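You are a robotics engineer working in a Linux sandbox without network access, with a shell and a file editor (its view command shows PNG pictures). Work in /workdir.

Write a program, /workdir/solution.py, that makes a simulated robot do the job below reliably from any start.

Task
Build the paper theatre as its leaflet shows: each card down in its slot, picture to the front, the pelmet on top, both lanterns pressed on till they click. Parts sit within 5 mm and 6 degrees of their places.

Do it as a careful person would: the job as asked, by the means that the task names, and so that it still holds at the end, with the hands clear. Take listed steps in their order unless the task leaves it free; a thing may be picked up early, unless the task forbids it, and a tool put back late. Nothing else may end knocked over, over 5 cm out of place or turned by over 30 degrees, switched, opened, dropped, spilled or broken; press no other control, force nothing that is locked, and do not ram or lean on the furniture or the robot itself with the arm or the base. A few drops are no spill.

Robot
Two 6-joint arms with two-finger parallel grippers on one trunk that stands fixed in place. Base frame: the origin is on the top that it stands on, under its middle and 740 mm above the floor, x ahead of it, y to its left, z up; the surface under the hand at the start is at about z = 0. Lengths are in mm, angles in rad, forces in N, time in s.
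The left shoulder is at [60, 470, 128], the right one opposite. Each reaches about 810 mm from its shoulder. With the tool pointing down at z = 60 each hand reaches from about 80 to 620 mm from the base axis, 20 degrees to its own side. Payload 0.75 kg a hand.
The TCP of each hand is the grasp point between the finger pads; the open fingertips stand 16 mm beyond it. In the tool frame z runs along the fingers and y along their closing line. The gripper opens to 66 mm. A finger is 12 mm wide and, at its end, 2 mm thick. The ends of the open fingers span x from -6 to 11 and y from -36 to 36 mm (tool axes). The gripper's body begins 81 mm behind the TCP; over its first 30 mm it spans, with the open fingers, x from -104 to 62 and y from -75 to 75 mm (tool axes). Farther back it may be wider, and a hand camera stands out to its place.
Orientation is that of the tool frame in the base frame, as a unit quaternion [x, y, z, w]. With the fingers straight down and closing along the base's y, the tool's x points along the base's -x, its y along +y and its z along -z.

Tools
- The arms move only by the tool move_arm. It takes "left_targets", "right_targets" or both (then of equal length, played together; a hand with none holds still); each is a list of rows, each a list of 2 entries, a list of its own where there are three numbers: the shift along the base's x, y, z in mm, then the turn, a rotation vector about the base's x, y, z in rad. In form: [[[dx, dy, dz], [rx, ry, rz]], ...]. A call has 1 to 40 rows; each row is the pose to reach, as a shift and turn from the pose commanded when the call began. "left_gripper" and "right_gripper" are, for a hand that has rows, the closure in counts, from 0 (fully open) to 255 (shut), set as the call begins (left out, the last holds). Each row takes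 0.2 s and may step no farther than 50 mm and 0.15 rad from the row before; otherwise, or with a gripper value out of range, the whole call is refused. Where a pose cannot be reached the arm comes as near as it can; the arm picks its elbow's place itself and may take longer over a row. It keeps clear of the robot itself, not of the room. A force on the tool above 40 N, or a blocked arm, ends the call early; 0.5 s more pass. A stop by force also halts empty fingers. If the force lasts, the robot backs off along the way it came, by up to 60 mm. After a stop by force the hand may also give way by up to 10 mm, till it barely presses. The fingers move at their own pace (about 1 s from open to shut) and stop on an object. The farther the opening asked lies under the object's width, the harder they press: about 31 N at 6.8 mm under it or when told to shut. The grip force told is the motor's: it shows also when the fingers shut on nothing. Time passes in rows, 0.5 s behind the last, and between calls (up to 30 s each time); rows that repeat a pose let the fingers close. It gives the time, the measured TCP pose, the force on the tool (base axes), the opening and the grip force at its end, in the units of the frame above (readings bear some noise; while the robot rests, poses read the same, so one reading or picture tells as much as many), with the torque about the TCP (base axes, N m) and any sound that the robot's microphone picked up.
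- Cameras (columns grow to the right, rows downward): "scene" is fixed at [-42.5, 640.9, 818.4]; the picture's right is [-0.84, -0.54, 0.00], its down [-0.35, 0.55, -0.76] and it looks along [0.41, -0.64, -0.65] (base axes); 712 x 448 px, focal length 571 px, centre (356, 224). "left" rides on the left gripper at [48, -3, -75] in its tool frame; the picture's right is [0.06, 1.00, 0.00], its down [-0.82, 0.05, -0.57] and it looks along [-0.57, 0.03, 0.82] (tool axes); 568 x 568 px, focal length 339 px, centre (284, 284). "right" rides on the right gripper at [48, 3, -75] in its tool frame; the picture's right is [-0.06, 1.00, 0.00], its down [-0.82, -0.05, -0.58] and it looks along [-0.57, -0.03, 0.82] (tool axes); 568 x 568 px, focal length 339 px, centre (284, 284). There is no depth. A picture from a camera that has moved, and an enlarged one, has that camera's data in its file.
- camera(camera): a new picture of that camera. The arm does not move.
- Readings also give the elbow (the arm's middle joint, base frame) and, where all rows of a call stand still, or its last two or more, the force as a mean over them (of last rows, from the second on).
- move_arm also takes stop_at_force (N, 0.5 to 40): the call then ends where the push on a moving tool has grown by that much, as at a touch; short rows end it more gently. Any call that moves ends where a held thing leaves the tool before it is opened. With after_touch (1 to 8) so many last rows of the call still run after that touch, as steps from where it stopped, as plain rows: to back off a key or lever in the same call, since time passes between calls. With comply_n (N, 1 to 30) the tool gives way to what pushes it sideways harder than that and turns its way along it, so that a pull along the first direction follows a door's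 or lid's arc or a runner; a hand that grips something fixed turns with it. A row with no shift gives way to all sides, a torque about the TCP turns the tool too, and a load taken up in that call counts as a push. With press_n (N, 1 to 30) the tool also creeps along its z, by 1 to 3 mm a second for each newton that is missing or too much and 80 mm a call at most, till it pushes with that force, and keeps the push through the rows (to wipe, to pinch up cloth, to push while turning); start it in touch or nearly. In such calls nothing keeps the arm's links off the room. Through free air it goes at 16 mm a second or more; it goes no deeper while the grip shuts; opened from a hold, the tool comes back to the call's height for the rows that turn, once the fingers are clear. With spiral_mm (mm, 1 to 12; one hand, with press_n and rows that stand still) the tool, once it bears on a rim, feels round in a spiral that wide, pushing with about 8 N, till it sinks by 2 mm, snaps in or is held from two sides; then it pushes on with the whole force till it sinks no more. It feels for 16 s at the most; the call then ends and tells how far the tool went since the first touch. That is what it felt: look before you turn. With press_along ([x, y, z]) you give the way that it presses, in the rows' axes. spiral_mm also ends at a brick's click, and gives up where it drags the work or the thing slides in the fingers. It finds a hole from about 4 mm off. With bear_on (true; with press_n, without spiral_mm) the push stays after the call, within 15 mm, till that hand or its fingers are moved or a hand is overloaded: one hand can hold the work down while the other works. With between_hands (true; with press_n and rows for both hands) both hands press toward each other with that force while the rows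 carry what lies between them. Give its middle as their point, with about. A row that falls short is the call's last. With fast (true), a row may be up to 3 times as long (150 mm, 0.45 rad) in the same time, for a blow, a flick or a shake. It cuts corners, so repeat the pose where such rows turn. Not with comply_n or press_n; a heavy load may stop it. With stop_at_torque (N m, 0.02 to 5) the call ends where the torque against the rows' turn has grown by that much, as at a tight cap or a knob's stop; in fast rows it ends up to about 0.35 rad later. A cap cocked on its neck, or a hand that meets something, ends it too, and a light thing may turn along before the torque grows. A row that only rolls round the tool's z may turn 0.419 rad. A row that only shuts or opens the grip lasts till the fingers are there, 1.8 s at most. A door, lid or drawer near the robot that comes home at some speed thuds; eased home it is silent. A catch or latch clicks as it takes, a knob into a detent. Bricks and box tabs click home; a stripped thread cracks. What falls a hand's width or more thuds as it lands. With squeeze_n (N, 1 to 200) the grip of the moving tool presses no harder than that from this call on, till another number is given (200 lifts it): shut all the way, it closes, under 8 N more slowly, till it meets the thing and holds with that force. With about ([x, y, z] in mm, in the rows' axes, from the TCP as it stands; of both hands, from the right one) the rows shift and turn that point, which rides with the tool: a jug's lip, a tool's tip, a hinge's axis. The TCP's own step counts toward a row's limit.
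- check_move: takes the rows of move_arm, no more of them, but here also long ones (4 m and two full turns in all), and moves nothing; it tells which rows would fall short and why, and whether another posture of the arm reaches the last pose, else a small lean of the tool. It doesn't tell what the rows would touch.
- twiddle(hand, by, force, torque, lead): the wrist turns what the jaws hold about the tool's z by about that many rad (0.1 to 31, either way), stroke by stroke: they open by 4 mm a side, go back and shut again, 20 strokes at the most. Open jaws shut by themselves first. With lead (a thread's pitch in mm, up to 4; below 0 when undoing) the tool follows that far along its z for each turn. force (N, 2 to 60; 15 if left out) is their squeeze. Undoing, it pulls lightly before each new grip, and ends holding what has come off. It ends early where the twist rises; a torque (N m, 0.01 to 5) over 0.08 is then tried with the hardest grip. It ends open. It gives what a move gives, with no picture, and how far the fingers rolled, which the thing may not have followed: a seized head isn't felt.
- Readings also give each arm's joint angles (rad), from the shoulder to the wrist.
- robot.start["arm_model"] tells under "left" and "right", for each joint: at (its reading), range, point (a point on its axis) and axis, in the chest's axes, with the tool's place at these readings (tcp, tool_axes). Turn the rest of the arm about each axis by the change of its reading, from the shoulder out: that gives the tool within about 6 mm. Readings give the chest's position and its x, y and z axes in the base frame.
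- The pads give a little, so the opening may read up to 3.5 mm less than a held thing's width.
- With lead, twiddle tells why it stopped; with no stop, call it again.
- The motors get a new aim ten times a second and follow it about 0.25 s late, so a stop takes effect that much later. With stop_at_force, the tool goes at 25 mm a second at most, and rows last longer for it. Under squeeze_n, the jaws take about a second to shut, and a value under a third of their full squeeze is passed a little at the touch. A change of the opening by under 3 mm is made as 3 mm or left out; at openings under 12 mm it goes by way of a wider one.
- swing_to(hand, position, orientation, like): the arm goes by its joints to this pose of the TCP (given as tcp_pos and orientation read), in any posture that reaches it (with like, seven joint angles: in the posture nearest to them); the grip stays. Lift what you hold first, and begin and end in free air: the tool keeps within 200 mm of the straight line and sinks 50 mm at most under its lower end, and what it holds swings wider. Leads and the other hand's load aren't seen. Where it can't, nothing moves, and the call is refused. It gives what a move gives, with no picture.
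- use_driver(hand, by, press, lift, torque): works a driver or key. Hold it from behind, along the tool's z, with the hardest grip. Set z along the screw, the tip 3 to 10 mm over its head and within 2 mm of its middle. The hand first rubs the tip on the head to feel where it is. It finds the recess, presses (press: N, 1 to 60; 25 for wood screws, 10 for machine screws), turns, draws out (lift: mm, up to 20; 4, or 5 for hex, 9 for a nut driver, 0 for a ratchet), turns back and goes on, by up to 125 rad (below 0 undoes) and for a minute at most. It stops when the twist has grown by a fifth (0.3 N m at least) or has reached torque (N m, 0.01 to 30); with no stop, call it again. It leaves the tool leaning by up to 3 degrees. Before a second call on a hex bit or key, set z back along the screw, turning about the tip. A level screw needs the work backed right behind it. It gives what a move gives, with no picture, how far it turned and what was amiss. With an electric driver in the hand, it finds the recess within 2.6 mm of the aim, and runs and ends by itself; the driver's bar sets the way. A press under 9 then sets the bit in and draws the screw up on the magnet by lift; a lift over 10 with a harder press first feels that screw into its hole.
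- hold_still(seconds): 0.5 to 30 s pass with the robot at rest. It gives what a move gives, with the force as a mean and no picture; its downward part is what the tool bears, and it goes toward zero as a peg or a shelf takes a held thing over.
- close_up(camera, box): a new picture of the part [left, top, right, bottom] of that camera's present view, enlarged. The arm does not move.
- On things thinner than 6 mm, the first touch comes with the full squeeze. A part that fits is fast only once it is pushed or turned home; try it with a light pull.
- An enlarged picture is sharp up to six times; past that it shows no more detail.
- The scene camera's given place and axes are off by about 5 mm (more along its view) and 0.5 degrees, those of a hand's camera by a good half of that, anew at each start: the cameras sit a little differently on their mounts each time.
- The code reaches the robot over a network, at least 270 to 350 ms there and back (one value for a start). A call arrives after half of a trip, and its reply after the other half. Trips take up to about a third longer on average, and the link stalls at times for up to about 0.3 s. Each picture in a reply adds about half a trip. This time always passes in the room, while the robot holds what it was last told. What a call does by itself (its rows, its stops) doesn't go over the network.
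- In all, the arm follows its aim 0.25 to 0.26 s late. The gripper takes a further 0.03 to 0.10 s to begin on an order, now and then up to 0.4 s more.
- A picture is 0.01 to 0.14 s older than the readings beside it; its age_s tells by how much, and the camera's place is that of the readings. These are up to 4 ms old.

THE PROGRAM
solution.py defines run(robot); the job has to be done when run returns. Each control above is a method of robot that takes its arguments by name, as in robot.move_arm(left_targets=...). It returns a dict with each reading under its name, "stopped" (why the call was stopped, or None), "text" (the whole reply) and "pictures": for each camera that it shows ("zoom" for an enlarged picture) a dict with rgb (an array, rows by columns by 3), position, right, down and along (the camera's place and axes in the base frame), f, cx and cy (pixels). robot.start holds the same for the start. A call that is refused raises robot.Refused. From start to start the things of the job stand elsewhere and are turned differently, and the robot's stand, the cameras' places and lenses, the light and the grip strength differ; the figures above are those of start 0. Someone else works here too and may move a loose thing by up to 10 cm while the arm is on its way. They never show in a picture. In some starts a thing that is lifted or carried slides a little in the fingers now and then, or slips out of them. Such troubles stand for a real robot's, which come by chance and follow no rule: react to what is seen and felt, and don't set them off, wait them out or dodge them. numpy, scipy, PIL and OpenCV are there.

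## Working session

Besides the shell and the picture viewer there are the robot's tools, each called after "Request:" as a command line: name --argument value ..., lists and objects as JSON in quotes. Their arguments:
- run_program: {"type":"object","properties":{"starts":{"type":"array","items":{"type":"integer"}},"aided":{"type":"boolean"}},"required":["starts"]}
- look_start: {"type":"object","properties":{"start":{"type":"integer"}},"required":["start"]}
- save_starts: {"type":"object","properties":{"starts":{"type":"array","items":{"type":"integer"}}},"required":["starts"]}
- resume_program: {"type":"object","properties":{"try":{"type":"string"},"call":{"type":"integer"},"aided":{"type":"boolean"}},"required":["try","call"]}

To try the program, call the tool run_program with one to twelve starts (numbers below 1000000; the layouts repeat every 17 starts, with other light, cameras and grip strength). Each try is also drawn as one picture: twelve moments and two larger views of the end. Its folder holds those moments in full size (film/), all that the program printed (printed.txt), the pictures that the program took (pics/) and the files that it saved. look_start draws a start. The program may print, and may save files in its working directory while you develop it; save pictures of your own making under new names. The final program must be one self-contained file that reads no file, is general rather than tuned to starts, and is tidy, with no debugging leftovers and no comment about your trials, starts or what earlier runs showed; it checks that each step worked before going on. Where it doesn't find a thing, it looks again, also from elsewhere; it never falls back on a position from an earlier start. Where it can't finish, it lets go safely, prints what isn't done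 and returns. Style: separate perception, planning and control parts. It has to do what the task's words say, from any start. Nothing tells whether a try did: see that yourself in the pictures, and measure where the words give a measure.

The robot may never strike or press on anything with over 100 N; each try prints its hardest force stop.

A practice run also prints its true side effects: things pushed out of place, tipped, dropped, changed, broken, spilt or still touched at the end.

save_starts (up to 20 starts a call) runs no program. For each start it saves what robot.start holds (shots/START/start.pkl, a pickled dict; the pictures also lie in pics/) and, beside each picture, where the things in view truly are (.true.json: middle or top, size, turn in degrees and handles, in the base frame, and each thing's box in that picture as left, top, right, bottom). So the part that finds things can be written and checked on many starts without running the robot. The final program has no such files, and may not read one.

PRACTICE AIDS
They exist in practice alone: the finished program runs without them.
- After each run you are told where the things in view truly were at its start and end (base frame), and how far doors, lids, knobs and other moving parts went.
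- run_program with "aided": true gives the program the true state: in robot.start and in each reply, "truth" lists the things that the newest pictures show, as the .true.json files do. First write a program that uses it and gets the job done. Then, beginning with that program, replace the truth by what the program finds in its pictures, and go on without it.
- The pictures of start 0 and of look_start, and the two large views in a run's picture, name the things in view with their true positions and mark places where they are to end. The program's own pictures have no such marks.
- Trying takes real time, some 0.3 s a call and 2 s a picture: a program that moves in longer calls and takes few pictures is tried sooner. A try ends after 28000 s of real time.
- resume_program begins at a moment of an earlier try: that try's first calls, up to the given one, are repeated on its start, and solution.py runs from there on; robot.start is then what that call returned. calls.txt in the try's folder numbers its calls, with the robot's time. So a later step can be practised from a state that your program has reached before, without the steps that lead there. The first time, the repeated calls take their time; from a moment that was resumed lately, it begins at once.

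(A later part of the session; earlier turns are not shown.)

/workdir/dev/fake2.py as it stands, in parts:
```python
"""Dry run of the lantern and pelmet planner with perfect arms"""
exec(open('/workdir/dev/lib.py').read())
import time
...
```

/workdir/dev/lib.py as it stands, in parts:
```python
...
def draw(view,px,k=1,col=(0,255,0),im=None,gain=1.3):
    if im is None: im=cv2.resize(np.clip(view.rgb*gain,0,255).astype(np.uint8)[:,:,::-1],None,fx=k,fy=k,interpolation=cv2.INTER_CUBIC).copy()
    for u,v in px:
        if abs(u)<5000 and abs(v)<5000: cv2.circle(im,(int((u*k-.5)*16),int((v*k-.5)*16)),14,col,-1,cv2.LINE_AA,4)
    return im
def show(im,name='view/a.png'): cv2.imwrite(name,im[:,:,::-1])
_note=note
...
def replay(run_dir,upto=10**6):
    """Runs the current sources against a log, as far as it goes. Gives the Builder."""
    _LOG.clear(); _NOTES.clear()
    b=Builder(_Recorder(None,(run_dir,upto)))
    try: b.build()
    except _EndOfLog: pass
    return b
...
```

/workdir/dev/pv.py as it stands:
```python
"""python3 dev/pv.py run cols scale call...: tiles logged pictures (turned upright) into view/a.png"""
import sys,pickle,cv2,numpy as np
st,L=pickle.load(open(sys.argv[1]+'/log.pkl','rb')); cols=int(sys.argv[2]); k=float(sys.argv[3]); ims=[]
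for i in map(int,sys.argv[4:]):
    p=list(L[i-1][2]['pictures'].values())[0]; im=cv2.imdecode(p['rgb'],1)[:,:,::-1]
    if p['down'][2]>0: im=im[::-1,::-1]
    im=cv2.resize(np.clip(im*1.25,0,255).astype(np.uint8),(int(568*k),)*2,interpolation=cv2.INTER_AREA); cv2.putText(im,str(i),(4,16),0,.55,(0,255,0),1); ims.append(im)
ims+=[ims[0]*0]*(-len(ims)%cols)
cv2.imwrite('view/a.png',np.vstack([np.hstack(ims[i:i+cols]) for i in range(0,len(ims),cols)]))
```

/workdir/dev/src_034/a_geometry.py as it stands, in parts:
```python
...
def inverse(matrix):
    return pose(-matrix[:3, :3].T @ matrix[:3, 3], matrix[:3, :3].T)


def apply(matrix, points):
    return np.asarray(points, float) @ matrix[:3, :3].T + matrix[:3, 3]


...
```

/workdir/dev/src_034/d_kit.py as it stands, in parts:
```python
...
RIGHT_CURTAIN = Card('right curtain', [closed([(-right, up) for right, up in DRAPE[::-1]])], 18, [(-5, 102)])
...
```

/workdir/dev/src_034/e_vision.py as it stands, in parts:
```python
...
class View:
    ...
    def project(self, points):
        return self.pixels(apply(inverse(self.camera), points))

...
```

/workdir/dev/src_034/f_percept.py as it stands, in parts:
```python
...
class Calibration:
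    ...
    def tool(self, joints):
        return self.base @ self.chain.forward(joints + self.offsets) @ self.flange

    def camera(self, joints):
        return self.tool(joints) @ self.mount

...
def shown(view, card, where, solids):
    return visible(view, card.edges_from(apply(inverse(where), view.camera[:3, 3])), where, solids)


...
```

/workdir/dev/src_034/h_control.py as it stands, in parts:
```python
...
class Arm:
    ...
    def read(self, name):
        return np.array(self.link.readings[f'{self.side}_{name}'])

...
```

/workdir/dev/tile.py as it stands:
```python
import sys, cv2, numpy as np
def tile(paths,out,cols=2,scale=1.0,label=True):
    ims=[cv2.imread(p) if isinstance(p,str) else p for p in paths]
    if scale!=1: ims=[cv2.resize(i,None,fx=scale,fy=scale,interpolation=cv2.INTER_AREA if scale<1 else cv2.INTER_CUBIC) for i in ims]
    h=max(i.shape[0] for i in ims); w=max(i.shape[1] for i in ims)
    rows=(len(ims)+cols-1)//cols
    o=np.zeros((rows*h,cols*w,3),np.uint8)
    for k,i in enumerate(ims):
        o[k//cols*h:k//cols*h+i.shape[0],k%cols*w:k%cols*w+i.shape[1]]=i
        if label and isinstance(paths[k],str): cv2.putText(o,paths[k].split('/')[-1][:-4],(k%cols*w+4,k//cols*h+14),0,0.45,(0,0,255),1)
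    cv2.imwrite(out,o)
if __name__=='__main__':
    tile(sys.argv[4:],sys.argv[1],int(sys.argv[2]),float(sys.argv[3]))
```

```bash
cd /workdir && cat src/f_percept.py src/e_vision.py
```

```text
# ======================================================================================================
# Perception: the arms' true poses, and the things on the table
# ======================================================================================================


def placement(x, y, yaw, height):
    return pose([x, y, height], turn(Z * yaw))


def level(board, height=STAGE_TOP):
    return placement(*board[:2, 3], rotvec_of(board[:3, :3])[2], height)


class Calibration:
    """Where an arm's tool and camera truly are, given the angles that its motors read."""
    SPREADS = np.r_[[0.07] * 6, spread(3, 0.6), spread(1.5, 0.3)]

    def __init__(self, chain, mount):
        self.chain, self.mount = chain, mount
        self.adopt(np.zeros(18))

    def adopt(self, errors):
        self.offsets, self.base, self.flange = errors[:6], twist(errors[6:12]), twist(errors[12:])

    def tool(self, joints):
        return self.base @ self.chain.forward(joints + self.offsets) @ self.flange

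    def camera(self, joints):
        return self.tool(joints) @ self.mount

    def joints(self, tool, seed):
        solved = self.chain.solve(inverse(self.base) @ tool @ inverse(self.flange), seed + self.offsets)
        return None if solved is None else solved - self.offsets

    def learn_mount(self, view, opening):
        """Finds the camera's place on the hand from the outline of the fingers."""
        sight = Sight(view, finger_edges(opening), lambda error: inverse(self.mount @ twist(error)))
        fit = refine([sight], spread([2, 2, 4], 0.3), radius=14)
        if fit.shares[0] > 0.7:
            self.mount = self.mount @ twist(fit.unknowns)
        return fit.shares[0] > 0.7

    def learn_arm(self, sightings, stage):
        """Fits the arm's errors to sightings of the stage. Gives the stage's pose and each sighting's misfit."""
        guess = np.r_[stage[:2, 3], rotvec_of(stage[:3, :3])[2]]
        weights = [np.linalg.cholesky(np.linalg.inv(0.1 * doubt + np.diag(spread(0.15, 0.03) ** 2))).T
                   for _, _, doubt in sightings]

        def misfits(values):
            self.adopt(values[3:] * self.SPREADS)
            board = placement(*(guess + values[:3] * [100, 100, 1]), STAGE_TOP)
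            return board, np.array([weight @ gap(np.eye(4), inverse(board @ camera) @ self.camera(joints))
                                    for (joints, camera, _), weight in zip(sightings, weights)])

        best = least_squares(lambda values: np.r_[misfits(values)[1].ravel(), values], np.zeros(21), ftol=1e-4).x
        board, misfit = misfits(best)
        return board, np.linalg.norm(misfit, axis=1)


def visible(view, edges, where, solids):
    """Those edges of a thing at this pose that no solid hides from the camera."""
    return edges[edges.moved(where).seen_from(view.camera[:3, 3], solids)]


def shown(view, card, where, solids):
    return visible(view, card.edges_from(apply(inverse(where), view.camera[:3, 3])), where, solids)


def sight_of(view, edges, where):
    """A sight whose unknowns shift and turn the thing in its own frame."""
    relative = inverse(view.camera) @ where
    return Sight(view, edges, lambda change: relative @ twist(change))


def pixels_per_mm(view, where):
    return view.focal / np.linalg.norm(where[:3, 3] - view.camera[:3, 3])


def planar_guesses(spacing, count, yaw_deg, heights=(0,)):
    steps = spacing * (np.arange(count) - (count - 1) / 2)
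    return [np.array([x, y, z, 0, 0, yaw]) for x in steps for y in steps for z in heights
            for yaw in np.radians(3 * np.arange(-(yaw_deg // 3), yaw_deg // 3 + 1))]


def discover_stage(view, near):
    """The stage's rough pose, searched for widely by a camera whose own pose is only roughly known."""
    sight = sight_of(view, SLOT_RIMS[::2], near)
    fit = locate(sight, spread([200, 200, 15], [4, 4, 30]), planar_guesses(110, 5, 30, (-12, 12)),
                 70 * pixels_per_mm(view, near), shrink=2, tries=6)
    in_view = view.holds(sight.pixels(fit.unknowns)).mean()
    return near @ twist(fit.unknowns) if fit.shares[0] * in_view > 0.6 else None


def sight_stage(view, stage, solids):
    """The camera's pose in the frame of the bare stage, with its covariance, or None."""
    sight = Sight(view, visible(view, SLOT_RIMS, stage, solids),
                  lambda error: inverse(view.camera @ twist(error)) @ stage)
    guesses = [np.r_[0, 0, depth, 0, 0, roll] for depth in (-12, 0, 12) for roll in np.radians(np.arange(-9, 9.1, 1.5))]
    fit = locate(sight, spread(12, 4), guesses, 70, tries=2)
    if fit.shares[0] * view.holds(sight.pixels(fit.unknowns)).sum() < 0.6 * len(SLOT_RIMS):
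        return None
    return inverse(sight.place(fit.unknowns)), fit.doubt


def stage_edges(eye, solids):
    """The stage's edges that show from a point in its frame. Its top is brighter than its sides, and it is redder
    than the open table, in shadow too."""
    rim = STAGE.rim
    facing = ((eye - rim.points) * np.cross(Z, rim.along)).sum(1) > 0
    near, outline = rim[facing], rim[~facing & (rim.along[:, 0] == 0)] + rim[facing].moved(pose(-Z * STAGE_TOP))
    edges = (SLOT_RIMS + replace(near, floor=near.floor + 0.7)
             + replace(outline, along=-outline.along, floor=outline.floor + 0.7, tone=np.full(len(outline), HUE)))
    return edges[edges.seen_from(eye, solids)]


def find_stage(view, near, solids, reach):
    """The stage's pose as this camera has it, or None."""
    to_stage = inverse(near)
    edges = stage_edges(apply(to_stage, view.camera[:3, 3]), [solid.moved(to_stage) for solid in solids])
    edges = edges[view.holds(view.project(apply(near, edges.points)), -reach * pixels_per_mm(view, near) * (reach > 10))]
    if len(edges) < 20:
        return None
    found, share = find_board(view, edges, near, reach, min(reach // 2, 21))
    note('  stage', gap(near, found) * [1, 1, 1, 57, 57, 57], share, len(edges))
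    return found if share > (0.55 if reach < 10 else 0.7) else None


def rack_edges(number):
    edges = RACK.rim
    for card, rack, slot, _ in CARD_STEPS:
        if rack == number:
            edges += card.edges[::4].moved(pose([*slot, 0]))
    return edges


def find_board(view, edges, near, reach, yaw_deg):
    """The pose of a level board that lies within this reach of where it is expected, and the share of it seen."""
    count = int(np.ceil(reach / 55))
    fit = locate(sight_of(view, edges, near), spread([reach, reach, 0.4], [0.1, 0.1, yaw_deg + 1]),
                 planar_guesses(110, count, yaw_deg), min(reach, 70) * pixels_per_mm(view, near),
                 shrink=1 if count == 1 else 2, tries=count ** 2)
    found = near @ twist(fit.unknowns)
    return found, fit.shares[0] * view.holds(view.project(apply(found, edges.points))).mean()


def find_standing(view, card, near, solids, reach=6):
    """The pose of a card that stands in a slot, where it may lean, and the share of it seen; None where it is hidden."""
    edges = shown(view, card, near, solids)
    if len(edges) < 25:
        return near, None
    guesses = [np.r_[0, 0, 0, 0, lean, 0] for lean in np.radians(np.arange(-3, 3.1, 0.5))]
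    fit = locate(sight_of(view, edges, near), spread([0.5, 1, 1], [0.7, 2, 0.7]), guesses, reach * pixels_per_mm(view, near))
    return near @ twist(fit.unknowns), fit.shares[0]


def find_held(view, card, tool, hold, solids):
    """The pose of a card in the tool's frame, and the share of it seen. It can slide and swing between the fingers."""
    pinch = apply(inverse(hold), FINGERTIP)
    relative = inverse(view.camera) @ tool @ hold

    def slid(change):
        return pose(pinch + change[:3], turn(change[3:])) @ pose(-pinch)

    edges = shown(view, card, tool @ hold, solids)
    if len(edges) < 25:
        return hold, 0.0
    guesses = [np.r_[0, 0, 0, swing, 0, 0] for swing in np.radians(np.arange(-20, 20.1, 2))]
    fit = locate(Sight(view, edges, lambda change: relative @ slid(change)), card.slip, guesses,
                 14 * pixels_per_mm(view, tool @ hold), shrink=2, tries=2)
    return hold @ slid(fit.unknowns), fit.shares[0]


def edge_on_lines(card, eye):
    """The points of a card that make its lines in a view from nearly within its plane."""
    rays = (card.border - eye)[:, 1:]
    middle = unit(rays.mean(0))
    sectors = np.round(np.arctan2(rays @ (middle[::-1] * [1, -1]), rays @ middle) / 0.008)
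    order = np.lexsort((np.linalg.norm(rays, axis=1), sectors))
    first = np.flatnonzero(np.diff(sectors[order], prepend=-np.inf))
    near, far = card.border[order[first]], card.border[order[np.r_[first[1:], 0] - 1]]
    face = X * card.thickness / 2 * np.sign(eye[0])
    return np.r_[near + face, near - face, (far + face)[:len(far) * (abs(eye[0]) > card.thickness / 2)]]


def find_plane(view, card, tool, hold, solids):
    """The card's pose in the tool's frame, with its plane as the hand's own camera sees it, edge on."""
    pinch, where = apply(inverse(hold), FINGERTIP), tool @ hold
    points = edge_on_lines(card, apply(inverse(where), view.camera[:3, 3]))
    pixels = view.project(apply(where, points))
    seen = view.holds(pixels, 12) & ~np.any([solid.hides(view.camera[:3, 3], apply(where, points), 0.3) for solid in solids], axis=0)
    points, pixels = points[seen], pixels[seen]
    across = view.project(apply(where, points + X)) - pixels
    normal, offsets = unit(across.mean(0)), np.arange(-16, 16.01, 0.125)
    contrast = view.contrast(pixels, normal, offsets)
    levers = np.c_[np.ones(len(points)), points[:, 2] - pinch[2], pinch[1] - points[:, 1]] * (across @ normal)[:, None]
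    spreads, best = np.array([0.8, 0.012, 0.012]), np.zeros(3)
    for width in (2.5, 0.4):
        trials = best + box(*[np.linspace(-width, width, 21)] * 3) * spreads
        columns = np.clip(np.round((trials @ levers.T - offsets[0]) * 8).astype(int), 0, len(offsets) - 1)
        scores = contrast[np.arange(len(points)), columns].mean(1)
        chosen = np.argmax(scores - 0.004 * ((trials / spreads) ** 2).sum(1))
        best = trials[chosen]
    note('  plane', best * [1, 57.3, 57.3], scores[chosen], len(points))
    return hold @ pose(pinch + X * best[0], turn([0, best[1], best[2]])) @ pose(-pinch), scores[chosen]
# ======================================================================================================
# Perception: fitting known outlines to pictures
# ======================================================================================================

BARE_CARD = np.array([1.0, 0.83, 0.6], np.float32)   # the colour of unpainted card; any paint is darker in a channel
DIRECTIONS = 16


class View:
    """A picture and the pose of the camera that took it."""

    def __init__(self, picture, camera):
        self.rgb = picture['rgb'].astype(np.float32)
        smooth = cv2.GaussianBlur(self.rgb, (0, 0), 0.7)
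        hue = np.clip((smooth[..., 1] + 3) / (smooth[..., 0] + 3), 0.5, 1) ** 3
        green = cv2.GaussianBlur((self.rgb[..., 1] / 150) ** 2.2, (0, 0), 0.7)    # as light, in which blur shifts no edge
        self.tones = np.dstack([(smooth / BARE_CARD).min(2), 250 * green, 250 * hue])
        self.focal, self.centre = picture['f'], np.array([picture['cx'], picture['cy']])
        self.size = np.array(self.rgb.shape[1::-1])
        self.camera = camera
        self.maps = {}

    def pixels(self, local):
        """Where points of the camera's frame appear."""
        return self.centre + self.focal * local[..., :2] / np.maximum(local[..., 2:], 1.0)

    def project(self, points):
        return self.pixels(apply(inverse(self.camera), points))

    def point_at(self, pixel, height):
        """The point at this height that a pixel shows."""
        ray = self.camera[:3, :3] @ np.r_[(pixel - self.centre) / self.focal, 1]
        return self.camera[:3, 3] + ray * (height - self.camera[2, 3]) / ray[2]

    def holds(self, pixels, border=4):
        return ((pixels > border) & (pixels < self.size - border)).all(-1)

    def trace(self, edges, relative):
        """The pixels of edges that have this pose in the camera's frame, and the normals toward their bright side."""
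        pixels = self.pixels(apply(relative, edges.points))
        along = unit(self.pixels(apply(relative, edges.points + 0.1 * edges.along)) - pixels)
        return pixels, along[:, ::-1] * [-1, 1]

    def edge_maps(self, tone, shrink):
        """For each direction, how much the shrunk picture brightens that way, smeared a little."""
        if (tone, shrink) not in self.maps:
            small = cv2.resize(self.tones[..., tone], None, fx=1 / shrink, fy=1 / shrink, interpolation=cv2.INTER_AREA)
            down, right = np.gradient(small) / (cv2.dilate(small, np.ones((5, 5))) + 25)
            maps = self.maps[tone, shrink] = []
            for angle in np.arange(DIRECTIONS) * 2 * np.pi / DIRECTIONS:
                cos, sin = np.cos(angle), np.sin(angle)
                rise = (right * cos + down * sin - 0.7 * np.abs(down * cos - right * sin) - 0.01) / 0.06
                maps.append(cv2.GaussianBlur(np.clip(rise, 0, 1).astype(np.float32), (0, 0), 1.0))
        return self.maps[tone, shrink]

    def search(self, outlines, tones, reach, shrink=1):
        """Slides each traced outline over the picture. Gives for each its best score and shift."""
        reach = int(np.ceil(reach / shrink))
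        side = 2 * reach + 1
        maps = {tone: [np.pad(edge_map, side) for edge_map in self.edge_maps(tone, shrink)] for tone in set(tones)}
        found = []
        for pixels, normals in outlines:
            inside = self.holds(pixels, (1 - reach) * shrink)
            corners = np.floor(pixels[inside] / shrink).astype(int) + side - reach
            turns = np.round(np.arctan2(*normals[inside].T[::-1]) * DIRECTIONS / (2 * np.pi)).astype(int)
            scores = np.zeros((side, side), np.float32)
            for (column, row), tone, direction in zip(corners, tones[inside], turns % DIRECTIONS):
                scores += maps[tone][direction][row:row + side, column:column + side]
            row, column = np.unravel_index(scores.argmax(), scores.shape)
            found.append((scores[row, column] / max(len(pixels), 1), (np.array([column, row]) - reach) * shrink))
        return found

    def contrast(self, pixels, normal, offsets):
        """How sharply the colour changes, in whatever way, at these offsets along a normal from each pixel."""
        colour = np.log(cv2.GaussianBlur(self.rgb, (0, 0), 0.6) + 12)
        sideways = normal[::-1] * [1, -1]
        probes = pixels[:, None] + offsets[:, None] * normal - 0.5
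        change = sum(sign * cv2.remap(colour, (probes + 0.7 * sign * normal + k * sideways).astype(np.float32), None,
                                      cv2.INTER_CUBIC, borderMode=cv2.BORDER_REPLICATE)
                     for k in (-1.5, 0, 1.5) for sign in (1, -1)) / 3
        strength = np.linalg.norm(change, axis=2) + 2 * change.std(axis=2)
        return strength / (strength.max(1, keepdims=True) + 0.1)

    def snap(self, edges, pixels, normals, radius):
        """How far along each normal the picture's own edge lies, and whether there is one."""
        offsets = np.arange(-2 * radius - 2, 2 * radius + 2.01, 0.25)
        probes = pixels[:, None] + offsets[:, None] * normals[:, None] - 0.5
        sideways = (normals[:, ::-1] * [1, -1])[:, None]
        profile = sum(cv2.remap(self.tones, (probes + k * sideways).astype(np.float32), None, cv2.INTER_CUBIC,
                                borderMode=cv2.BORDER_REPLICATE) for k in (-1, 0, 1))[np.arange(len(edges)), :, edges.tone] / 3
        bright = profile.max(1, keepdims=True)
        raw, profile = profile / (bright + 15), np.maximum(profile, edges.floor[:, None] * bright) / (bright + 15)
        rise, offsets = np.maximum(profile[:, 8:] - profile[:, :-8], 0), offsets[4:-4]
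        peak = np.arange(len(edges)), (rise * np.exp(-0.5 * (offsets / radius) ** 2)).argmax(1)
        weight = rise ** 2 * (np.abs(offsets - offsets[peak[1]][:, None]) <= 1.6) + 1e-12
        cut_off = (profile - raw)[peak] / ((profile - raw + 0.01)[peak] + rise[peak])    # shifts a blurred edge
        return (weight * offsets).sum(1) / weight.sum(1) - 1.2 * cut_off, rise[peak] > 0.07


@dataclass
class Sight:
    """Edges in a view. `place` maps the unknowns to the edges' pose in the camera's frame."""
    view: View
    edges: Edges
    place: object

    def trace(self, unknowns):
        return self.view.trace(self.edges, self.place(unknowns))

    def pixels(self, unknowns):
        return self.view.pixels(apply(self.place(unknowns), self.edges.points))


@dataclass
class Fit:
    unknowns: np.ndarray
    doubt: np.ndarray    # the covariance of the unknowns
    shares: list         # for each sight, the share of its points that lie on an edge of the picture


def descend(misses, unknowns, spreads, noise):
    """A few robust Gauss-Newton steps, with a prior about zero."""
    for _ in range(4):
        miss = misses(unknowns)
        slopes = np.array([misses(unknowns + step) - miss for step in np.diag(spreads * 1e-3)]).T * 1e3
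        weight = 1 / (noise ** 2 + miss ** 2)
        doubt = np.linalg.inv(slopes.T @ (weight[:, None] * slopes) + np.eye(len(spreads)))
        unknowns = unknowns - spreads * (doubt @ (slopes.T @ (weight * miss) + unknowns / spreads))
    return unknowns, doubt * np.outer(spreads, spreads)


def refine(sights, spreads, unknowns=None, radius=4.0):
    """Draws the edges onto those of the pictures, from about this many pixels away."""
    spreads = np.asarray(spreads, float)
    unknowns = np.zeros(len(spreads)) if unknowns is None else unknowns
    for radius in np.r_[np.geomspace(radius, 1.5, 5), 1.5]:
        targets = []
        for sight in sights:
            pixels, normals = sight.trace(unknowns)
            offsets, strong = sight.view.snap(sight.edges, pixels, normals, radius)
            targets.append((pixels + offsets[:, None] * normals, normals, strong & sight.view.holds(pixels)))

        def misses(values):
            return [((sight.pixels(values) - pixels) * normals).sum(1)[used]
                    for sight, (pixels, normals, used) in zip(sights, targets)]

        unknowns, doubt = descend(lambda values: np.concatenate(misses(values)), unknowns, spreads, radius / 2.5)
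    shares = [(np.abs(miss) < 1.5).sum() / max(sight.view.holds(sight.pixels(unknowns)).sum(), 1)
              for sight, miss in zip(sights, misses(unknowns))]
    return Fit(unknowns, doubt, shares)


def locate(sight, spreads, guesses, reach, shrink=1, tries=1):
    """Searches round each guess of the unknowns, within this many pixels, and refines the most promising."""
    spreads, fits = np.asarray(spreads, float), []
    found = sight.view.search([sight.trace(guess) for guess in guesses], sight.edges.tone, reach, shrink)
    for index in np.argsort([-score for score, _ in found])[:tries]:
        guess = np.asarray(guesses[index], float)
        targets = sight.pixels(guess) + found[index][1]
        step, _ = descend(lambda values: (sight.pixels(guess + values) - targets).ravel(),
                          np.zeros(len(spreads)), spreads, 2.0 * reach)
        fits.append(refine([sight], spreads, guess + step, 2.5 * shrink + 1.5))
    return max(fits, key=lambda fit: fit.shares[0] * sight.view.holds(sight.pixels(fit.unknowns)).sum())
```

```bash
cd /workdir && grep -v 'trim\|PECK\|SLIDE' runs/034_start52/notes.txt | awk -F'[][]' '$2<40 || $2>=190' | cut -c1-150 | grep -v '    lower' | head -70; cat dev/devtail.py
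```

```text
[18] calibrate right [ 304.95 -116.47   22.  ] [4.23 2.73 3.66 2.93 3.1  1.26 3.05]
[33] calibrate left [ 295.24 -114.19   22.  ] [7.07 4.15 4.63 5.18 4.52 5.63 4.27]
[35]   stage [-0.35 -0.3   0.29 -0.08  0.04  0.11] 0.97 368
[37] rack 0 [327.07 121.33  16.07] 0.88
[39] rack 1 [ 319.44 -355.07   15.7 ] 0.77
[190] FAULT something is in the way of taking the goose 
[195]   stage [ 0.07  0.98 -0.18  0.1   0.05  0.06] 1.00 303
[197] again goose 0.95
[197] plan goose right tilt 16.00 77.00
[204] FAULT something is in the way of taking the goose 
[209]   stage [-0.04 -0.17 -0.28  0.15  0.1  -0.07] 1.00 303
[211] again goose 0.96
[211] plan goose right tilt 16.00 77.00
[217] FAULT something is in the way of taking the goose 
[222]   stage [-0.09 -0.22 -0.32  0.11  0.13 -0.03] 1.00 302
[224] again goose 0.97
[224] plan goose right tilt 16.00 77.00
[231] FAULT something is in the way of taking the goose 
[236]   stage [-0.02  0.1  -0.14  0.13  0.09 -0.01] 1.00 303
[238] again goose 0.96
[238] GIVE UP ", line 2196, in fit_card
    raise fault
  File "solution.py", line 2164, in attempt
    return handling.carry_out()
           ~~~~~~~~~~~~~~~~~~^^
  File "solution.py", line 1822, in carry_out
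    self.fetch()
    ~~~~~~~~~~^^
  File "solution.py", line 1819, in fetch
    self.take()
    ~~~~~~~~~^^
  File "solution.py", line 1685, in take
    self.grasp(self.transfer.start)
    ~~~~~~~~~~^^^^^^^^^^^^^^^^^^^^^
  File "solution.py", line 1673, in grasp
    raise Trouble(f'something is in the way of taking the {self.kind.name}')
<run_path>.Trouble: something is in the way of taking the goose



# ---------------------------------------------------------------- development wrapper
import pickle as _pickle, traceback as _traceback
np.set_printoptions(precision=2, suppress=True, linewidth=200)
_LOG, _NOTES = [], []
_RESUME = globals().get('_RESUME')
_HOOK = '_after' in globals()


def note(*words):
    _NOTES.append(f'[{len(_LOG)}] ' + ' '.join(f'{w:.2f}' if isinstance(w, (float, np.floating)) else str(w) for w in words))


def _strip(reply):
    reply = dict(reply)
    if reply.get('pictures'):
        reply['pictures'] = {k: {**p, 'rgb': cv2.imencode('.png', p['rgb'])[1]} for k, p in reply['pictures'].items()}
    return reply


def _dress(reply):
    reply = dict(reply)
    if reply.get('pictures'):
        reply['pictures'] = {k: {**p, 'rgb': cv2.imdecode(p['rgb'], 1)} for k, p in reply['pictures'].items()}
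    return reply


class _EndOfLog(BaseException):
    pass


class _Recorder:
    def __init__(self, robot, resume=None):
        self._robot, self._old = robot, []
        self.Refused = robot.Refused if robot else ZeroDivisionError
        if resume:
            start, log = _pickle.load(open(resume[0] + '/log.pkl', 'rb'))
            self.start, self._old = _dress(start), log[:resume[1]]
        else:
            self.start = robot.start

    def __getattr__(self, name):
        def call(**arguments):
            if len(_LOG) < len(self._old):
                entry = self._old[len(_LOG)]
                assert entry[0] == name, (len(_LOG), entry[0], name)
                for key in ('left_targets', 'right_targets'):
                    assert (key in arguments) == (key in entry[1]), (len(_LOG), key)
                    if key in arguments and np.abs(np.array(arguments[key][-1]) - entry[1][key][-1]).max() > 0.3:
                        note('REPLAY DIFFERS', np.ravel(np.array(arguments[key][-1]) - entry[1][key][-1]))
                _LOG.append(entry)
                return _dress(entry[2])
            if self._robot is None or globals().pop('_HOOK', None):
                raise _EndOfLog()
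            reply = getattr(self._robot, name)(**arguments)
            _LOG.append((name, arguments, _strip(reply)))
            return reply
        return call


_run = run


def run(robot):
    recorder = _Recorder(robot, _RESUME)
    try:
        try:
            _run(recorder)
        except _EndOfLog as end:
            frames = {frame.f_code.co_name: frame.f_locals for frame, _ in _traceback.walk_tb(end.__traceback__)}
            _after((frames.get('build') or frames['_build'])['self'], frames)
    except BaseException:
        print(_traceback.format_exc()[-700:])
    finally:
        _pickle.dump((_strip(recorder.start), _LOG), open('log.pkl', 'wb'))
        open('notes.txt', 'w').write('\n'.join(_NOTES) + '\n')
```

```bash
cd /workdir && cat > /tmp/gr.py <<'EOF'
import glob,re,collections,numpy as np
np.set_printoptions(precision=1,suppress=True,linewidth=200)
D=collections.defaultdict(list)
for d in sorted(glob.glob('runs/03[0-4]_start*')):
    try: t=open(d+'/notes.txt').read().splitlines()
    except: continue
    cur=None
    for l in t:
        m=re.match(r'\[\d+\] plan (.*) (left|right) tilt ([\d.]+)',l)
        if m: cur=(m.group(1),m.group(2)); fresh=True; tilt=m.group(3)
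        m=re.match(r'\[\d+\] gripped ([\d.]+) \[(.*)\]',l)
        if m and fresh:
            fresh=False; D[cur].append([float(x) for x in m.group(2).split()][:3])
        if 'in the way' in l: print(d,l,cur)
for k in sorted(D):
    a=np.array(D[k]); print(k,len(a),'mean',a.mean(0),'sd',a.std(0),'x range',a[:,0].min(),a[:,0].max())
EOF
python3 /tmp/gr.py; python3 dev/pv.py runs/034_start52 2 1 195 197; grep -n 'plan\|gripped' runs/034_start52/notes.txt | head -20
```

```text
runs/030_start26 [132] FAULT something is in the way of taking the lantern  ('lantern', 'right')
runs/034_start52 [190] FAULT something is in the way of taking the goose  ('goose', 'right')
runs/034_start52 [204] FAULT something is in the way of taking the goose  ('goose', 'right')
runs/034_start52 [217] FAULT something is in the way of taking the goose  ('goose', 'right')
runs/034_start52 [231] FAULT something is in the way of taking the goose  ('goose', 'right')
runs/034_start52     raise Trouble(f'something is in the way of taking the {self.kind.name}') ('goose', 'right')
runs/034_start52 <run_path>.Trouble: something is in the way of taking the goose ('goose', 'right')
('blossom tree', 'right') 58 mean [-0.2  0.1  1.1] sd [0.4 0.4 0.8] x range -1.16 0.75
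('cake', 'left') 26 mean [-0.3  0.   1.1] sd [0.5 0.4 0.8] x range -2.03 0.59
('cake', 'right') 3 mean [-0.5  0.1  1.6] sd [1.3 0.8 0.4] x range -2.26 0.61
('fir tree', 'right') 58 mean [-0.2  0.1  1. ] sd [0.5 0.3 0.7] x range -1.35 0.78
('flower bed', 'left') 26 mean [-0.3 -0.1  1.2] sd [0.5 0.4 0.7] x range -1.9 0.55
('flower bed', 'right') 5 mean [-1.5  0.9  1.4] sd [1.5 0.6 1.1] x range -3.17 0.46
('goose', 'left') 9 mean [-0.4 -0.1  1.5] sd [0.5 0.2 0.7] x range -1.01 0.41
('goose', 'right') 20 mean [-1.4  0.4  1.5] sd [0.7 0.6 0.9] x range -2.25 0.52
('hills', 'left') 28 mean [-0.2 -0.1  1.3] sd [0.5 0.5 0.9] x range -0.94 0.9
('hills', 'right') 1 mean [-1.6  1.3  0.8] sd [0. 0. 0.] x range -1.6 -1.6
('lantern', 'right') 86 mean [0.  0.2 0.9] sd [0.4 0.5 0.8] x range -0.99 1.03
('left curtain', 'right') 29 mean [-0.  -0.1  1.2] sd [0.5 0.5 1. ] x range -1.38 1.31
('night sky', 'left') 27 mean [-0.3  0.   1.5] sd [0.5 0.5 1. ] x range -1.74 1.04
('night sky', 'right') 3 mean [ 0.1 -0.3  0.4] sd [0.9 0.2 0.6] x range -1.09 0.91
('owl', 'left') 26 mean [-0.1  0.   0.9] sd [0.4 0.4 0.7] x range -1.05 0.42
('owl', 'right') 3 mean [-0.5 -0.   2.1] sd [1.8 0.3 0.2] x range -3.07 0.85
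('pelmet', 'right') 29 mean [-0.3  0.2  0.9] sd [0.3 0.3 0.8] x range -1.16 0.48
('right curtain', 'right') 29 mean [-0.1  0.3  1.5] sd [0.5 0.5 0.9] x range -1.2 1.05
13:[41] plan lantern right tilt 0.00 56.00
25:[57] gripped 15.00 [ 0.03  0.38  0.23  0.07 -0.32 -0.01]
67:[108] plan lantern right tilt 0.00 77.00
79:[124] gripped 15.00 [-0.07  0.2  -0.12 -0.01 -0.46 -0.36]
101:[156] plan flower bed right tilt 32.00 77.00
106:[164] gripped 2.00 [-3.17  1.86  3.09  0.41 -0.58 -0.38]
107:[167]   plane [-0.37 -0.89 -0.03] 0.46 260
122:[183] plan goose right tilt 16.00 77.00
130:[197] plan goose right tilt 16.00 77.00
138:[211] plan goose right tilt 16.00 77.00
145:[224] plan goose right tilt 16.00 77.00
```

```bash
cd /workdir && cat > /tmp/lw.py <<'EOF'
import glob,re,collections,numpy as np
for d in sorted(glob.glob('runs/03[34]_start*')):
    try: t=open(d+'/notes.txt').read().splitlines()
    except: continue
    cur=None; prev=None
    for l in t:
        m=re.match(r'\[\d+\] plan (.*) (left|right) tilt ([\d.]+)',l)
        if m: cur=(m.group(1),m.group(2))
        m=re.match(r'\[(\d+)\]     lower \[(.*)\] (\S+) \[(.*)\]',l)
        if m:
            n=int(m.group(1)); z=float(m.group(2).split()[2]); f=float(m.group(4).split()[2])
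            if prev and prev[0]==n-1 and prev[2]>17: print(d[5:],n,cur,'z',prev[1],'->',z,'f',prev[2],'->',f)
            prev=(n,z,f)
EOF
python3 /tmp/lw.py | head -50
```

```text
033_start26 267 ('flower bed', 'left') z 4.65 -> 4.47 f 17.4 -> 20.8
033_start39 303 ('hills', 'left') z 2.25 -> 2.56 f 17.8 -> 19.0
033_start39 538 ('left curtain', 'right') z 4.28 -> 4.5 f 17.9 -> 20.5
033_start40 269 ('cake', 'right') z 2.6 -> 2.29 f 19.3 -> 21.4
033_start40 545 ('right curtain', 'right') z 4.17 -> 4.06 f 18.7 -> 23.4
033_start44 393 ('hills', 'left') z 3.5 -> 4.08 f 18.5 -> 19.1
034_start47 364 ('fir tree', 'right') z 2.96 -> 2.31 f 19.3 -> 21.8
034_start49 103 ('lantern', 'right') z 1.09 -> 1.05 f 19.2 -> 26.3
034_start49 104 ('lantern', 'right') z 1.05 -> 1.29 f 26.3 -> 3.6
034_start51 599 ('right curtain', 'right') z 2.26 -> 2.19 f 17.1 -> 21.8
034_start51 607 ('right curtain', 'right') z 7.78 -> 7.55 f 30.9 -> 34.7
034_start52 204 ('goose', 'right') z 24.24 -> 24.22 f 17.9 -> 21.0
034_start52 231 ('goose', 'right') z 24.35 -> 24.73 f 17.1 -> 19.7
034_start54 389 ('fir tree', 'right') z 1.17 -> -3.99 f 18.3 -> 7.0
034_start54 570 ('right curtain', 'right') z 2.75 -> 2.45 f 17.8 -> 20.7
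034_start54 578 ('right curtain', 'right') z 7.73 -> 7.64 f 29.3 -> 35.5
```

```bash
cd /workdir && awk -F'[][]' '$2>=590 && $2<=625' runs/034_start51/notes.txt | cut -c1-150; echo; awk -F'[][]' '$2>=566 && $2<=590' runs/034_start54/notes.txt | cut -c1-150; python3 dev/tab.py 034
```

```text
[590]   held [ 0.   -5.93 -1.99 -0.68 -0.    0.01] 0.90
[591]     trim [ 0.8   0.76 -2.06  0.29 -0.09 -0.29]
[592]     trim [ 1.    0.85 -1.66  0.29 -0.09 -0.29]
[593]     trim [ 1.3   1.83 -0.3   0.45 -0.26 -0.22]
[594]     trim [ 1.08  1.88  0.53  0.69 -0.34 -0.22]
[595]     trim [-0.35  0.75  0.7   0.14 -0.43 -0.15]
[596]     lower [1.51 1.28 6.59] 0.00 [1.4 3.  6.8]
[597]     lower [1.97 1.29 3.51] 0.00 [0.7 0.9 6.4]
[598]     lower [2.15 2.05 2.26] 1.98 [ 4.8  5.9 17.1]
[599]     lower [3.08 3.09 2.19] 5.14 [ 5.3  7.  21.8]
[600]     stroke [ 0.42  1.76 -3.08]
[601]     stroke [-1.69 -1.94 -3.28]
[602]     stroke [-1.4  -2.22 -3.35]
[603]     stroke [ 1.2   0.99 -3.32]
[604]     stroke [ 1.29  1.28 -3.33]
[605]     stroke [-1.24 -0.61 -3.64]
[606]     lower [-0.41 -1.11  7.78] 3.14 [ 6.9  8.4 30.9]
[607]     lower [1.41 0.13 7.55] 6.15 [ 4.8  5.9 34.7]
[608]   held [-0.04 -1.42  0.57 -0.28  0.02  0.01] 0.92
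[611]   plane [-0.03  0.08 -0.32] 0.53 213
[612]   stage [-0.7   0.03  0.84 -0.15 -0.04 -0.1 ] 0.99 157
[614]   stage [-0.05 -0.22  0.51 -0.06  0.01 -0.08] 0.92 85
[615]   held [-0.01  5.95  2.09  1.49  0.01  0.01] 0.92
[616]     trim [-0.22 -0.56 -3.4  -0.11  0.13  0.19]
[617]     lower [0.3  0.3  7.63] 0.00 [0.  1.6 7. ]
[618]     lower [-0.31 -0.09  4.43] 0.00 [0.6 1.9 7. ]
[619]     lower [-0.32 -0.4   2.13] 0.00 [1.9 1.2 7.8]
[620]     lower [-0.34 -0.7  -1.17] 0.00 [0.7 2.  8.1]
[621]     lower [-0.26 -0.69  1.73] 0.00 [0.8 0.6 7.7]
[622]     lower [ 0.04 -0.57 -1.05] 0.00 [ 1.1  0.9 10.2]
[623]   held [0.   1.16 0.08 0.62 0.   0.01] 0.90
[623]   home [ 0.02  0.59 -0.48  0.58 -0.1  -0.08]

[566]     trim [ 0.46  1.52  2.62  0.65 -0.5   0.08]
[567]     lower [-0.06  1.22  4.22] 0.00 [-2.8 -8.1  0. ]
[568]     lower [1.74 3.82 3.65] 0.00 [1.6 0.1 6.5]
[569]     lower [1.74 3.83 2.75] 2.10 [ 3.7  9.3 17.8]
[570]     lower [1.99 3.88 2.45] 4.79 [ 3.  10.7 20.7]
[571]     stroke [ 0.59  0.98 -2.8 ]
[572]     stroke [-1.1  -2.59 -3.1 ]
[573]     stroke [-0.81 -2.78 -3.2 ]
[574]     stroke [ 0.76  0.08 -2.99]
[575]     stroke [ 1.05  0.44 -3.01]
[576]     stroke [-0.72 -1.13 -3.62]
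[577]     lower [-0.23 -0.67  7.73] 2.85 [ 4.   6.6 29.3]
[578]     lower [0.76 1.94 7.64] 5.76 [ 4.8 10.1 35.5]
[579]   held [-0.01  2.19  1.96  0.74  0.    0.  ] 0.89
[582]   plane [ 0.    0.2  -0.32] 0.54 204
[583]   stage [ 0.07  0.19  0.67 -0.04  0.   -0.02] 0.99 114
[585]   stage [-1.66 -1.76  0.29 -0.06  0.03 -0.02] 0.95 80
[586]   held [-0.02  1.44 -0.42  0.79  0.01  0.01] 0.91
[587]     trim [ 0.74 -0.08 -4.01  0.03 -0.12 -0.16]
[588]     trim [ 0.74  0.21 -1.4   0.03 -0.12 -0.15]
[589]     trim [ 0.55  0.2  -0.9   0.03 -0.12 -0.15]
[590]     lower [-0.44 -0.56  5.8 ] 0.00 [-0.5  2.7  6.7]
start37 lantern/r0:55 lantern/r0:10['FAULT a lantern is not where it was'] lantern/r0:60P2 flower/l24:35 goose/r16:30 owl/l32:39 cake/l32:33 hills/l24:30 firtre/r0:35 firtre/r0:38 blossom/r0:36 blossom/r0:32 nights/l32:30 leftcu/r0:43S1 rightc/r0:34 pelmet/r0:59W1
start45 lantern/r0:46 lantern/r45:3['FAULT a lantern does not lie as it seemed to'] lantern/r0:11['FAULT a lantern is not where it was'] lantern/r15:26 lantern/r45:26 lantern/r0:41 flower/l24:29 goose/r24:31 owl/l40:35 cake/l32:34 hills/l24:53A2S2 firtre/r0:38 firtre/r0:36 blossom/r0:38 blossom/r0:33 nights/l40:32 leftcu/r8:37 rightc/r0:36 pelmet/r0:43
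start46 lantern/r0:45 lantern/r0:61P2 flower/l32:28 goose/r24:29 owl/l40:34 cake/l32:33 hills/l24:31 firtre/r0:38 firtre/r0:36 blossom/r0:32 blossom/r0:32 nights/l40:36S1 leftcu/r8:39 rightc/r0:35 pelmet/r0:68G2
start47 lantern/r0:56 lantern/r0:47 flower/l24:29 goose/r16:30S1 owl/l32:37 cake/l32:36 hills/l24:50A2 firtre/r0:39S1 firtre/r0:38S1 blossom/r0:34 blossom/r0:33 nights/l32:40 leftcu/r0:34 rightc/r0:56A2S6 pelmet/r0:47
start48 lantern/r0:46 lantern/r45:29 lantern/r0:56P2 flower/l32:32 goose/r24:29 owl/l40:38S1 cake/l32:44S1 hills/l24:47 firtre/r0:36 firtre/r0:36 blossom/r0:33 blossom/r0:31 nights/l40:32S2 leftcu/r8:37 rightc/r0:40 pelmet/r0:43
start49 lantern/r0:44 lantern/r38:31 lantern/r0:42 flower/l32:27 goose/r24:32 owl/l40:44S1 cake/l32:39 hills/l24:29 firtre/r0:41 firtre/r0:35 blossom/r0:39 blossom/r0:32 nights/l40:28 leftcu/r8:36 rightc/r0:55A2S6 pelmet/r0:41
start50 lantern/r0:10['FAULT a lantern is not where it was'] lantern/r0:47 lantern/r0:42 flower/l16:29 goose/l16:30 owl/l24:36 cake/l24:35 hills/l16:32 firtre/r8:39 firtre/r0:35 blossom/r8:33 blossom/r0:33 nights/l24:59A2S6 leftcu/r16:34 rightc/r0:40 pelmet/r0:41
start51 lantern/r0:45 lantern/r25:29 lantern/r0:45 flower/l32:51A2 goose/r24:29 owl/l40:34 cake/l32:36 hills/l40:35 firtre/r0:38 firtre/r0:37 blossom/r0:38S1 blossom/r0:33 nights/l40:37 leftcu/r0:34 rightc/r0:58A2S6 pelmet/r0:60W1
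start52 lantern/r0:67P2 lantern/r0:45 flower/r32:27 goose/r16:14['FAULT something is in the way of taking the goose'] goose/r16:14['FAULT something is in the way of taking the goose'] goose/r16:13['FAULT something is in the way of taking the goose'] goose/r16:14['FAULT something is in the way of taking the goose', 'GIVE UP ", line 2196, in fit_card']
start54 lantern/r0:64P2 lantern/r0:43 flower/l24:28 goose/r16:29 owl/l32:39 cake/l32:39 hills/l24:31 firtre/r0:38 firtre/r0:39 blossom/r0:32 blossom/r0:35 nights/l32:37 leftcu/r0:39S1 rightc/r0:61A2S6 pelmet/r0:63W1
start55 lantern/r0:48 lantern/r0:27 lantern/r45:27 lantern/r0:60P2 flower/r16:29 goose/r8:30S1 owl/r40:31 cake/r16:34S1 hills/l40:44 firtre/r0:41 firtre/r0:38 blossom/r0:35 blossom/r0:34 nights/r40:35S1 leftcu/r0:35 rightc/r0:60A2S6 pelmet/r0:59W1
   survey AGAIN an arm has no clear way
   survey AGAIN an arm has no clear way
   survey GIVE UP n.py", line 1462, in persist
start59 
```

```bash
cd /workdir && for s in 37 45 46 47 48 49 50 51 54 55; do echo == $s; awk '/plan right curtain/{p=1} /plan pelmet/{p=0} p' runs/034_start$s/notes.txt | grep 'held\|stage\|plane\|placed' | cut -c1-100 | head -9; done
```

```text
== 37
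[570]   plane [-0.54 -0.12 -0.23] 0.60 222
[571]   stage [ 0.84  0.38  0.95 -0.03  0.01  0.23] 0.98 112
[573]   stage [-1.4  -0.56  0.45 -0.06  0.02 -0.16] 0.97 73
[574]   held [ 0.04 -0.67 -1.02  0.54 -0.02  0.01] 0.91
[582]   held [ 0.04  1.85  0.35  0.41 -0.02  0.02] 0.89
[585]   stage [ 0.76  0.12  1.15 -0.04 -0.01  0.05] 0.98 103
[586] placed right curtain [-0.18 -0.64  0.03 -0.07 -1.45  0.18] 0.92
== 45
[618]   plane [-0.6  -0.17 -0.49] 0.63 213
[619]   stage [ 1.91 -0.6   0.78  0.   -0.05  0.32] 0.97 100
[621]   stage [-2.64  0.85  0.65 -0.08  0.   -0.44] 0.97 79
[622]   held [-0.   -1.9  -0.17 -0.65 -0.   -0.01] 0.94
[631]   held [ 0.    0.1  -0.37 -0.22 -0.   -0.01] 0.96
[634]   stage [-0.39  0.49  0.71 -0.03 -0.05 -0.1 ] 0.99 90
[635] placed right curtain [-0.7   0.24  1.06 -0.14  0.   -0.01] 1.00
== 46
[538]   plane [-0.57 -0.2  -0.2 ] 0.62 211
[539]   stage [ 1.28 -0.5   0.61 -0.03  0.08  0.15] 0.98 92
[541]   stage [-1.97  0.39  0.46 -0.07  0.01 -0.41] 0.97 76
[542]   held [-0.   -2.23 -0.19 -0.03 -0.   -0.01] 0.99
[550]   held [-0.02  0.69 -1.2   0.44  0.01 -0.  ] 0.96
[553]   stage [ 0.72  0.01  0.73 -0.    0.08 -0.01] 1.00 87
[554] placed right curtain [-1.22  1.23  0.15  0.93  0.5  -0.04] 0.99
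== 47
[567]   plane [-0.43 -0.12 -0.4 ] 0.60 237
[568]   stage [ 1.53  2.59  0.32 -0.01  0.04  0.31] 0.98 109
[570]   stage [-1.04 -1.81  0.7  -0.14  0.01 -0.02] 0.99 71
[571]   held [ 0.02 -1.36  0.3  -0.39 -0.01  0.02] 0.91
[588]   plane [-0.03 -0.14  0.08] 0.58 168
[589]   stage [-0.33 -0.83  0.62 -0.06  0.03 -0.1 ] 0.97 106
[591]   stage [-1.09 -0.92  0.39 -0.11  0.01  0.04] 0.94 70
[592]   held [-0.02  4.48 -0.71  2.3   0.01  0.01] 0.88
[601]   held [ 0.02  1.96  0.4   0.8  -0.01  0.01] 0.89
== 48
[592]   plane [-0.57 -0.17 -0.17] 0.70 209
[593]   stage [ 0.66 -1.25  0.63 -0.09  0.11  0.02] 0.99 75
[595]   stage [-0.1   1.21  0.34 -0.05  0.01 -0.01] 0.96 78
[596]   held [ 0.01  0.37 -0.38 -0.06 -0.01  0.01] 0.95
[609]   held [-0.01 -1.25  1.03 -1.01  0.01  0.01] 0.94
[612]   stage [ 0.26  0.25  0.45 -0.02  0.11  0.16] 1.00 65
[613] placed right curtain [-0.18 -0.56  0.52 -0.1   0.01  0.09] 0.98
== 49
[566]   plane [-0.9  -0.43  0.34] 0.49 216
[567]   stage [-0.37 -0.74  0.23 -0.06  0.04 -0.11] 1.00 84
[569]   stage [ 0.14  0.17  0.51 -0.07  0.01  0.09] 0.99 73
[570]   held [ 0.   -2.79 -5.09 -0.44 -0.01 -0.01] 0.98
[584]   plane [ 0.34  0.34 -0.66] 0.56 194
[585]   stage [ 0.67  0.32  0.34 -0.08  0.03  0.13] 1.00 87
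[587]   stage [-0.43 -0.19  0.28 -0.02  0.03  0.05] 0.99 82
[588]   held [-0.    0.23  0.27  0.49  0.    0.  ] 0.96
[598]   held [-0.01  0.3  -0.06 -0.18  0.    0.01] 0.95
== 50
[557]   plane [-0.46 -0.23 -0.32] 0.53 210
[558]   stage [ 0.23 -0.68  0.88 -0.1   0.01  0.02] 0.99 107
[560]   stage [-0.35  1.05  0.44 -0.07  0.02  0.02] 0.95 79
[561]   held [-0.   -1.15 -1.03 -0.48  0.    0.  ] 0.96
[574]   held [ 0.   -1.51 -0.27 -0.64 -0.   -0.  ] 0.95
[577]   stage [ 0.03  0.53  0.7  -0.04 -0.02  0.01] 0.99 97
[578] placed right curtain [-0.3  -0.21  0.6  -0.23 -0.02 -0.01] 0.99
== 51
[586]   plane [-0.5  -0.17 -0.52] 0.63 222
[587]   stage [ 1.76  0.3   1.33 -0.13 -0.16  0.17] 0.98 158
[589]   stage [-0.94 -0.27  0.5  -0.08  0.01 -0.04] 0.97 73
[590]   held [ 0.   -5.93 -1.99 -0.68 -0.    0.01] 0.90
[608]   held [-0.04 -1.42  0.57 -0.28  0.02  0.01] 0.92
[611]   plane [-0.03  0.08 -0.32] 0.53 213
[612]   stage [-0.7   0.03  0.84 -0.15 -0.04 -0.1 ] 0.99 157
[614]   stage [-0.05 -0.22  0.51 -0.06  0.01 -0.08] 0.92 85
[615]   held [-0.01  5.95  2.09  1.49  0.01  0.01] 0.92
== 54
[556]   plane [-0.54 -0.43 -0.03] 0.55 208
[557]   stage [ 0.96  1.15  0.72 -0.04 -0.02  0.2 ] 0.98 114
[559]   stage [-1.91 -1.71  0.57 -0.07  0.01  0.01] 0.99 72
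[560]   held [-0.01 -4.79 -1.85 -0.78  0.   -0.  ] 0.89
[579]   held [-0.01  2.19  1.96  0.74  0.    0.  ] 0.89
[582]   plane [ 0.    0.2  -0.32] 0.54 204
[583]   stage [ 0.07  0.19  0.67 -0.04  0.   -0.02] 0.99 114
[585]   stage [-1.66 -1.76  0.29 -0.06  0.03 -0.02] 0.95 80
[586]   held [-0.02  1.44 -0.42  0.79  0.01  0.01] 0.91
== 55
[614]   plane [-0.57 -0.12 -0.08] 0.54 215
[615]   stage [-0.77  0.68  0.41 -0.03  0.02 -0.01] 0.98 113
[617]   stage [ 0.33 -1.9   0.57 -0.06 -0.01  0.08] 0.98 84
[618]   held [-0.02 -1.47 -0.67 -1.22  0.01  0.01] 0.89
[635]   plane [0.03 0.06 0.03] 0.54 214
[636]   stage [-0.29 -0.    0.28 -0.02  0.06 -0.01] 0.98 113
[638]   stage [ 0.9  -1.89  0.47 -0.07  0.01  0.04] 0.99 90
[639]   held [-0.03  0.26  0.62  0.1   0.01  0.01] 0.87
[649]   held [-0.01  1.68  1.14  0.53  0.    0.01] 0.90
```

```bash
cd /workdir && cat > /tmp/cv.py <<'EOF'
exec(open('/workdir/dev/lib.py').read())
ims=[]
_fh=find_held
def find_held(view,card,tool,hold,solids):
    h,s=_fh(view,card,tool,hold,solids)
    if card is RIGHT_CURTAIN:
        e=shown(view,card,tool@h,solids)
        k=640/view.size[0]
        im=draw(view,view.project(apply(tool@h,e.points)),k)
        ims.append(im); print(len(_LOG),apply(inverse(tool@h),view.camera[:3,3]),s)
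    return h,s
replay('runs/034_start51',616)
cv2.imwrite('view/a.png',np.hstack(ims))
EOF
SRC=dev/src_034 python3 /tmp/cv.py
```

```text
590 [-116.08  337.85  191.17] 0.9026548672566371
608 [-111.98  339.75  200.73] 0.9203539823008849
615 [-114.8   330.36  175.11] 0.9203539823008849
```

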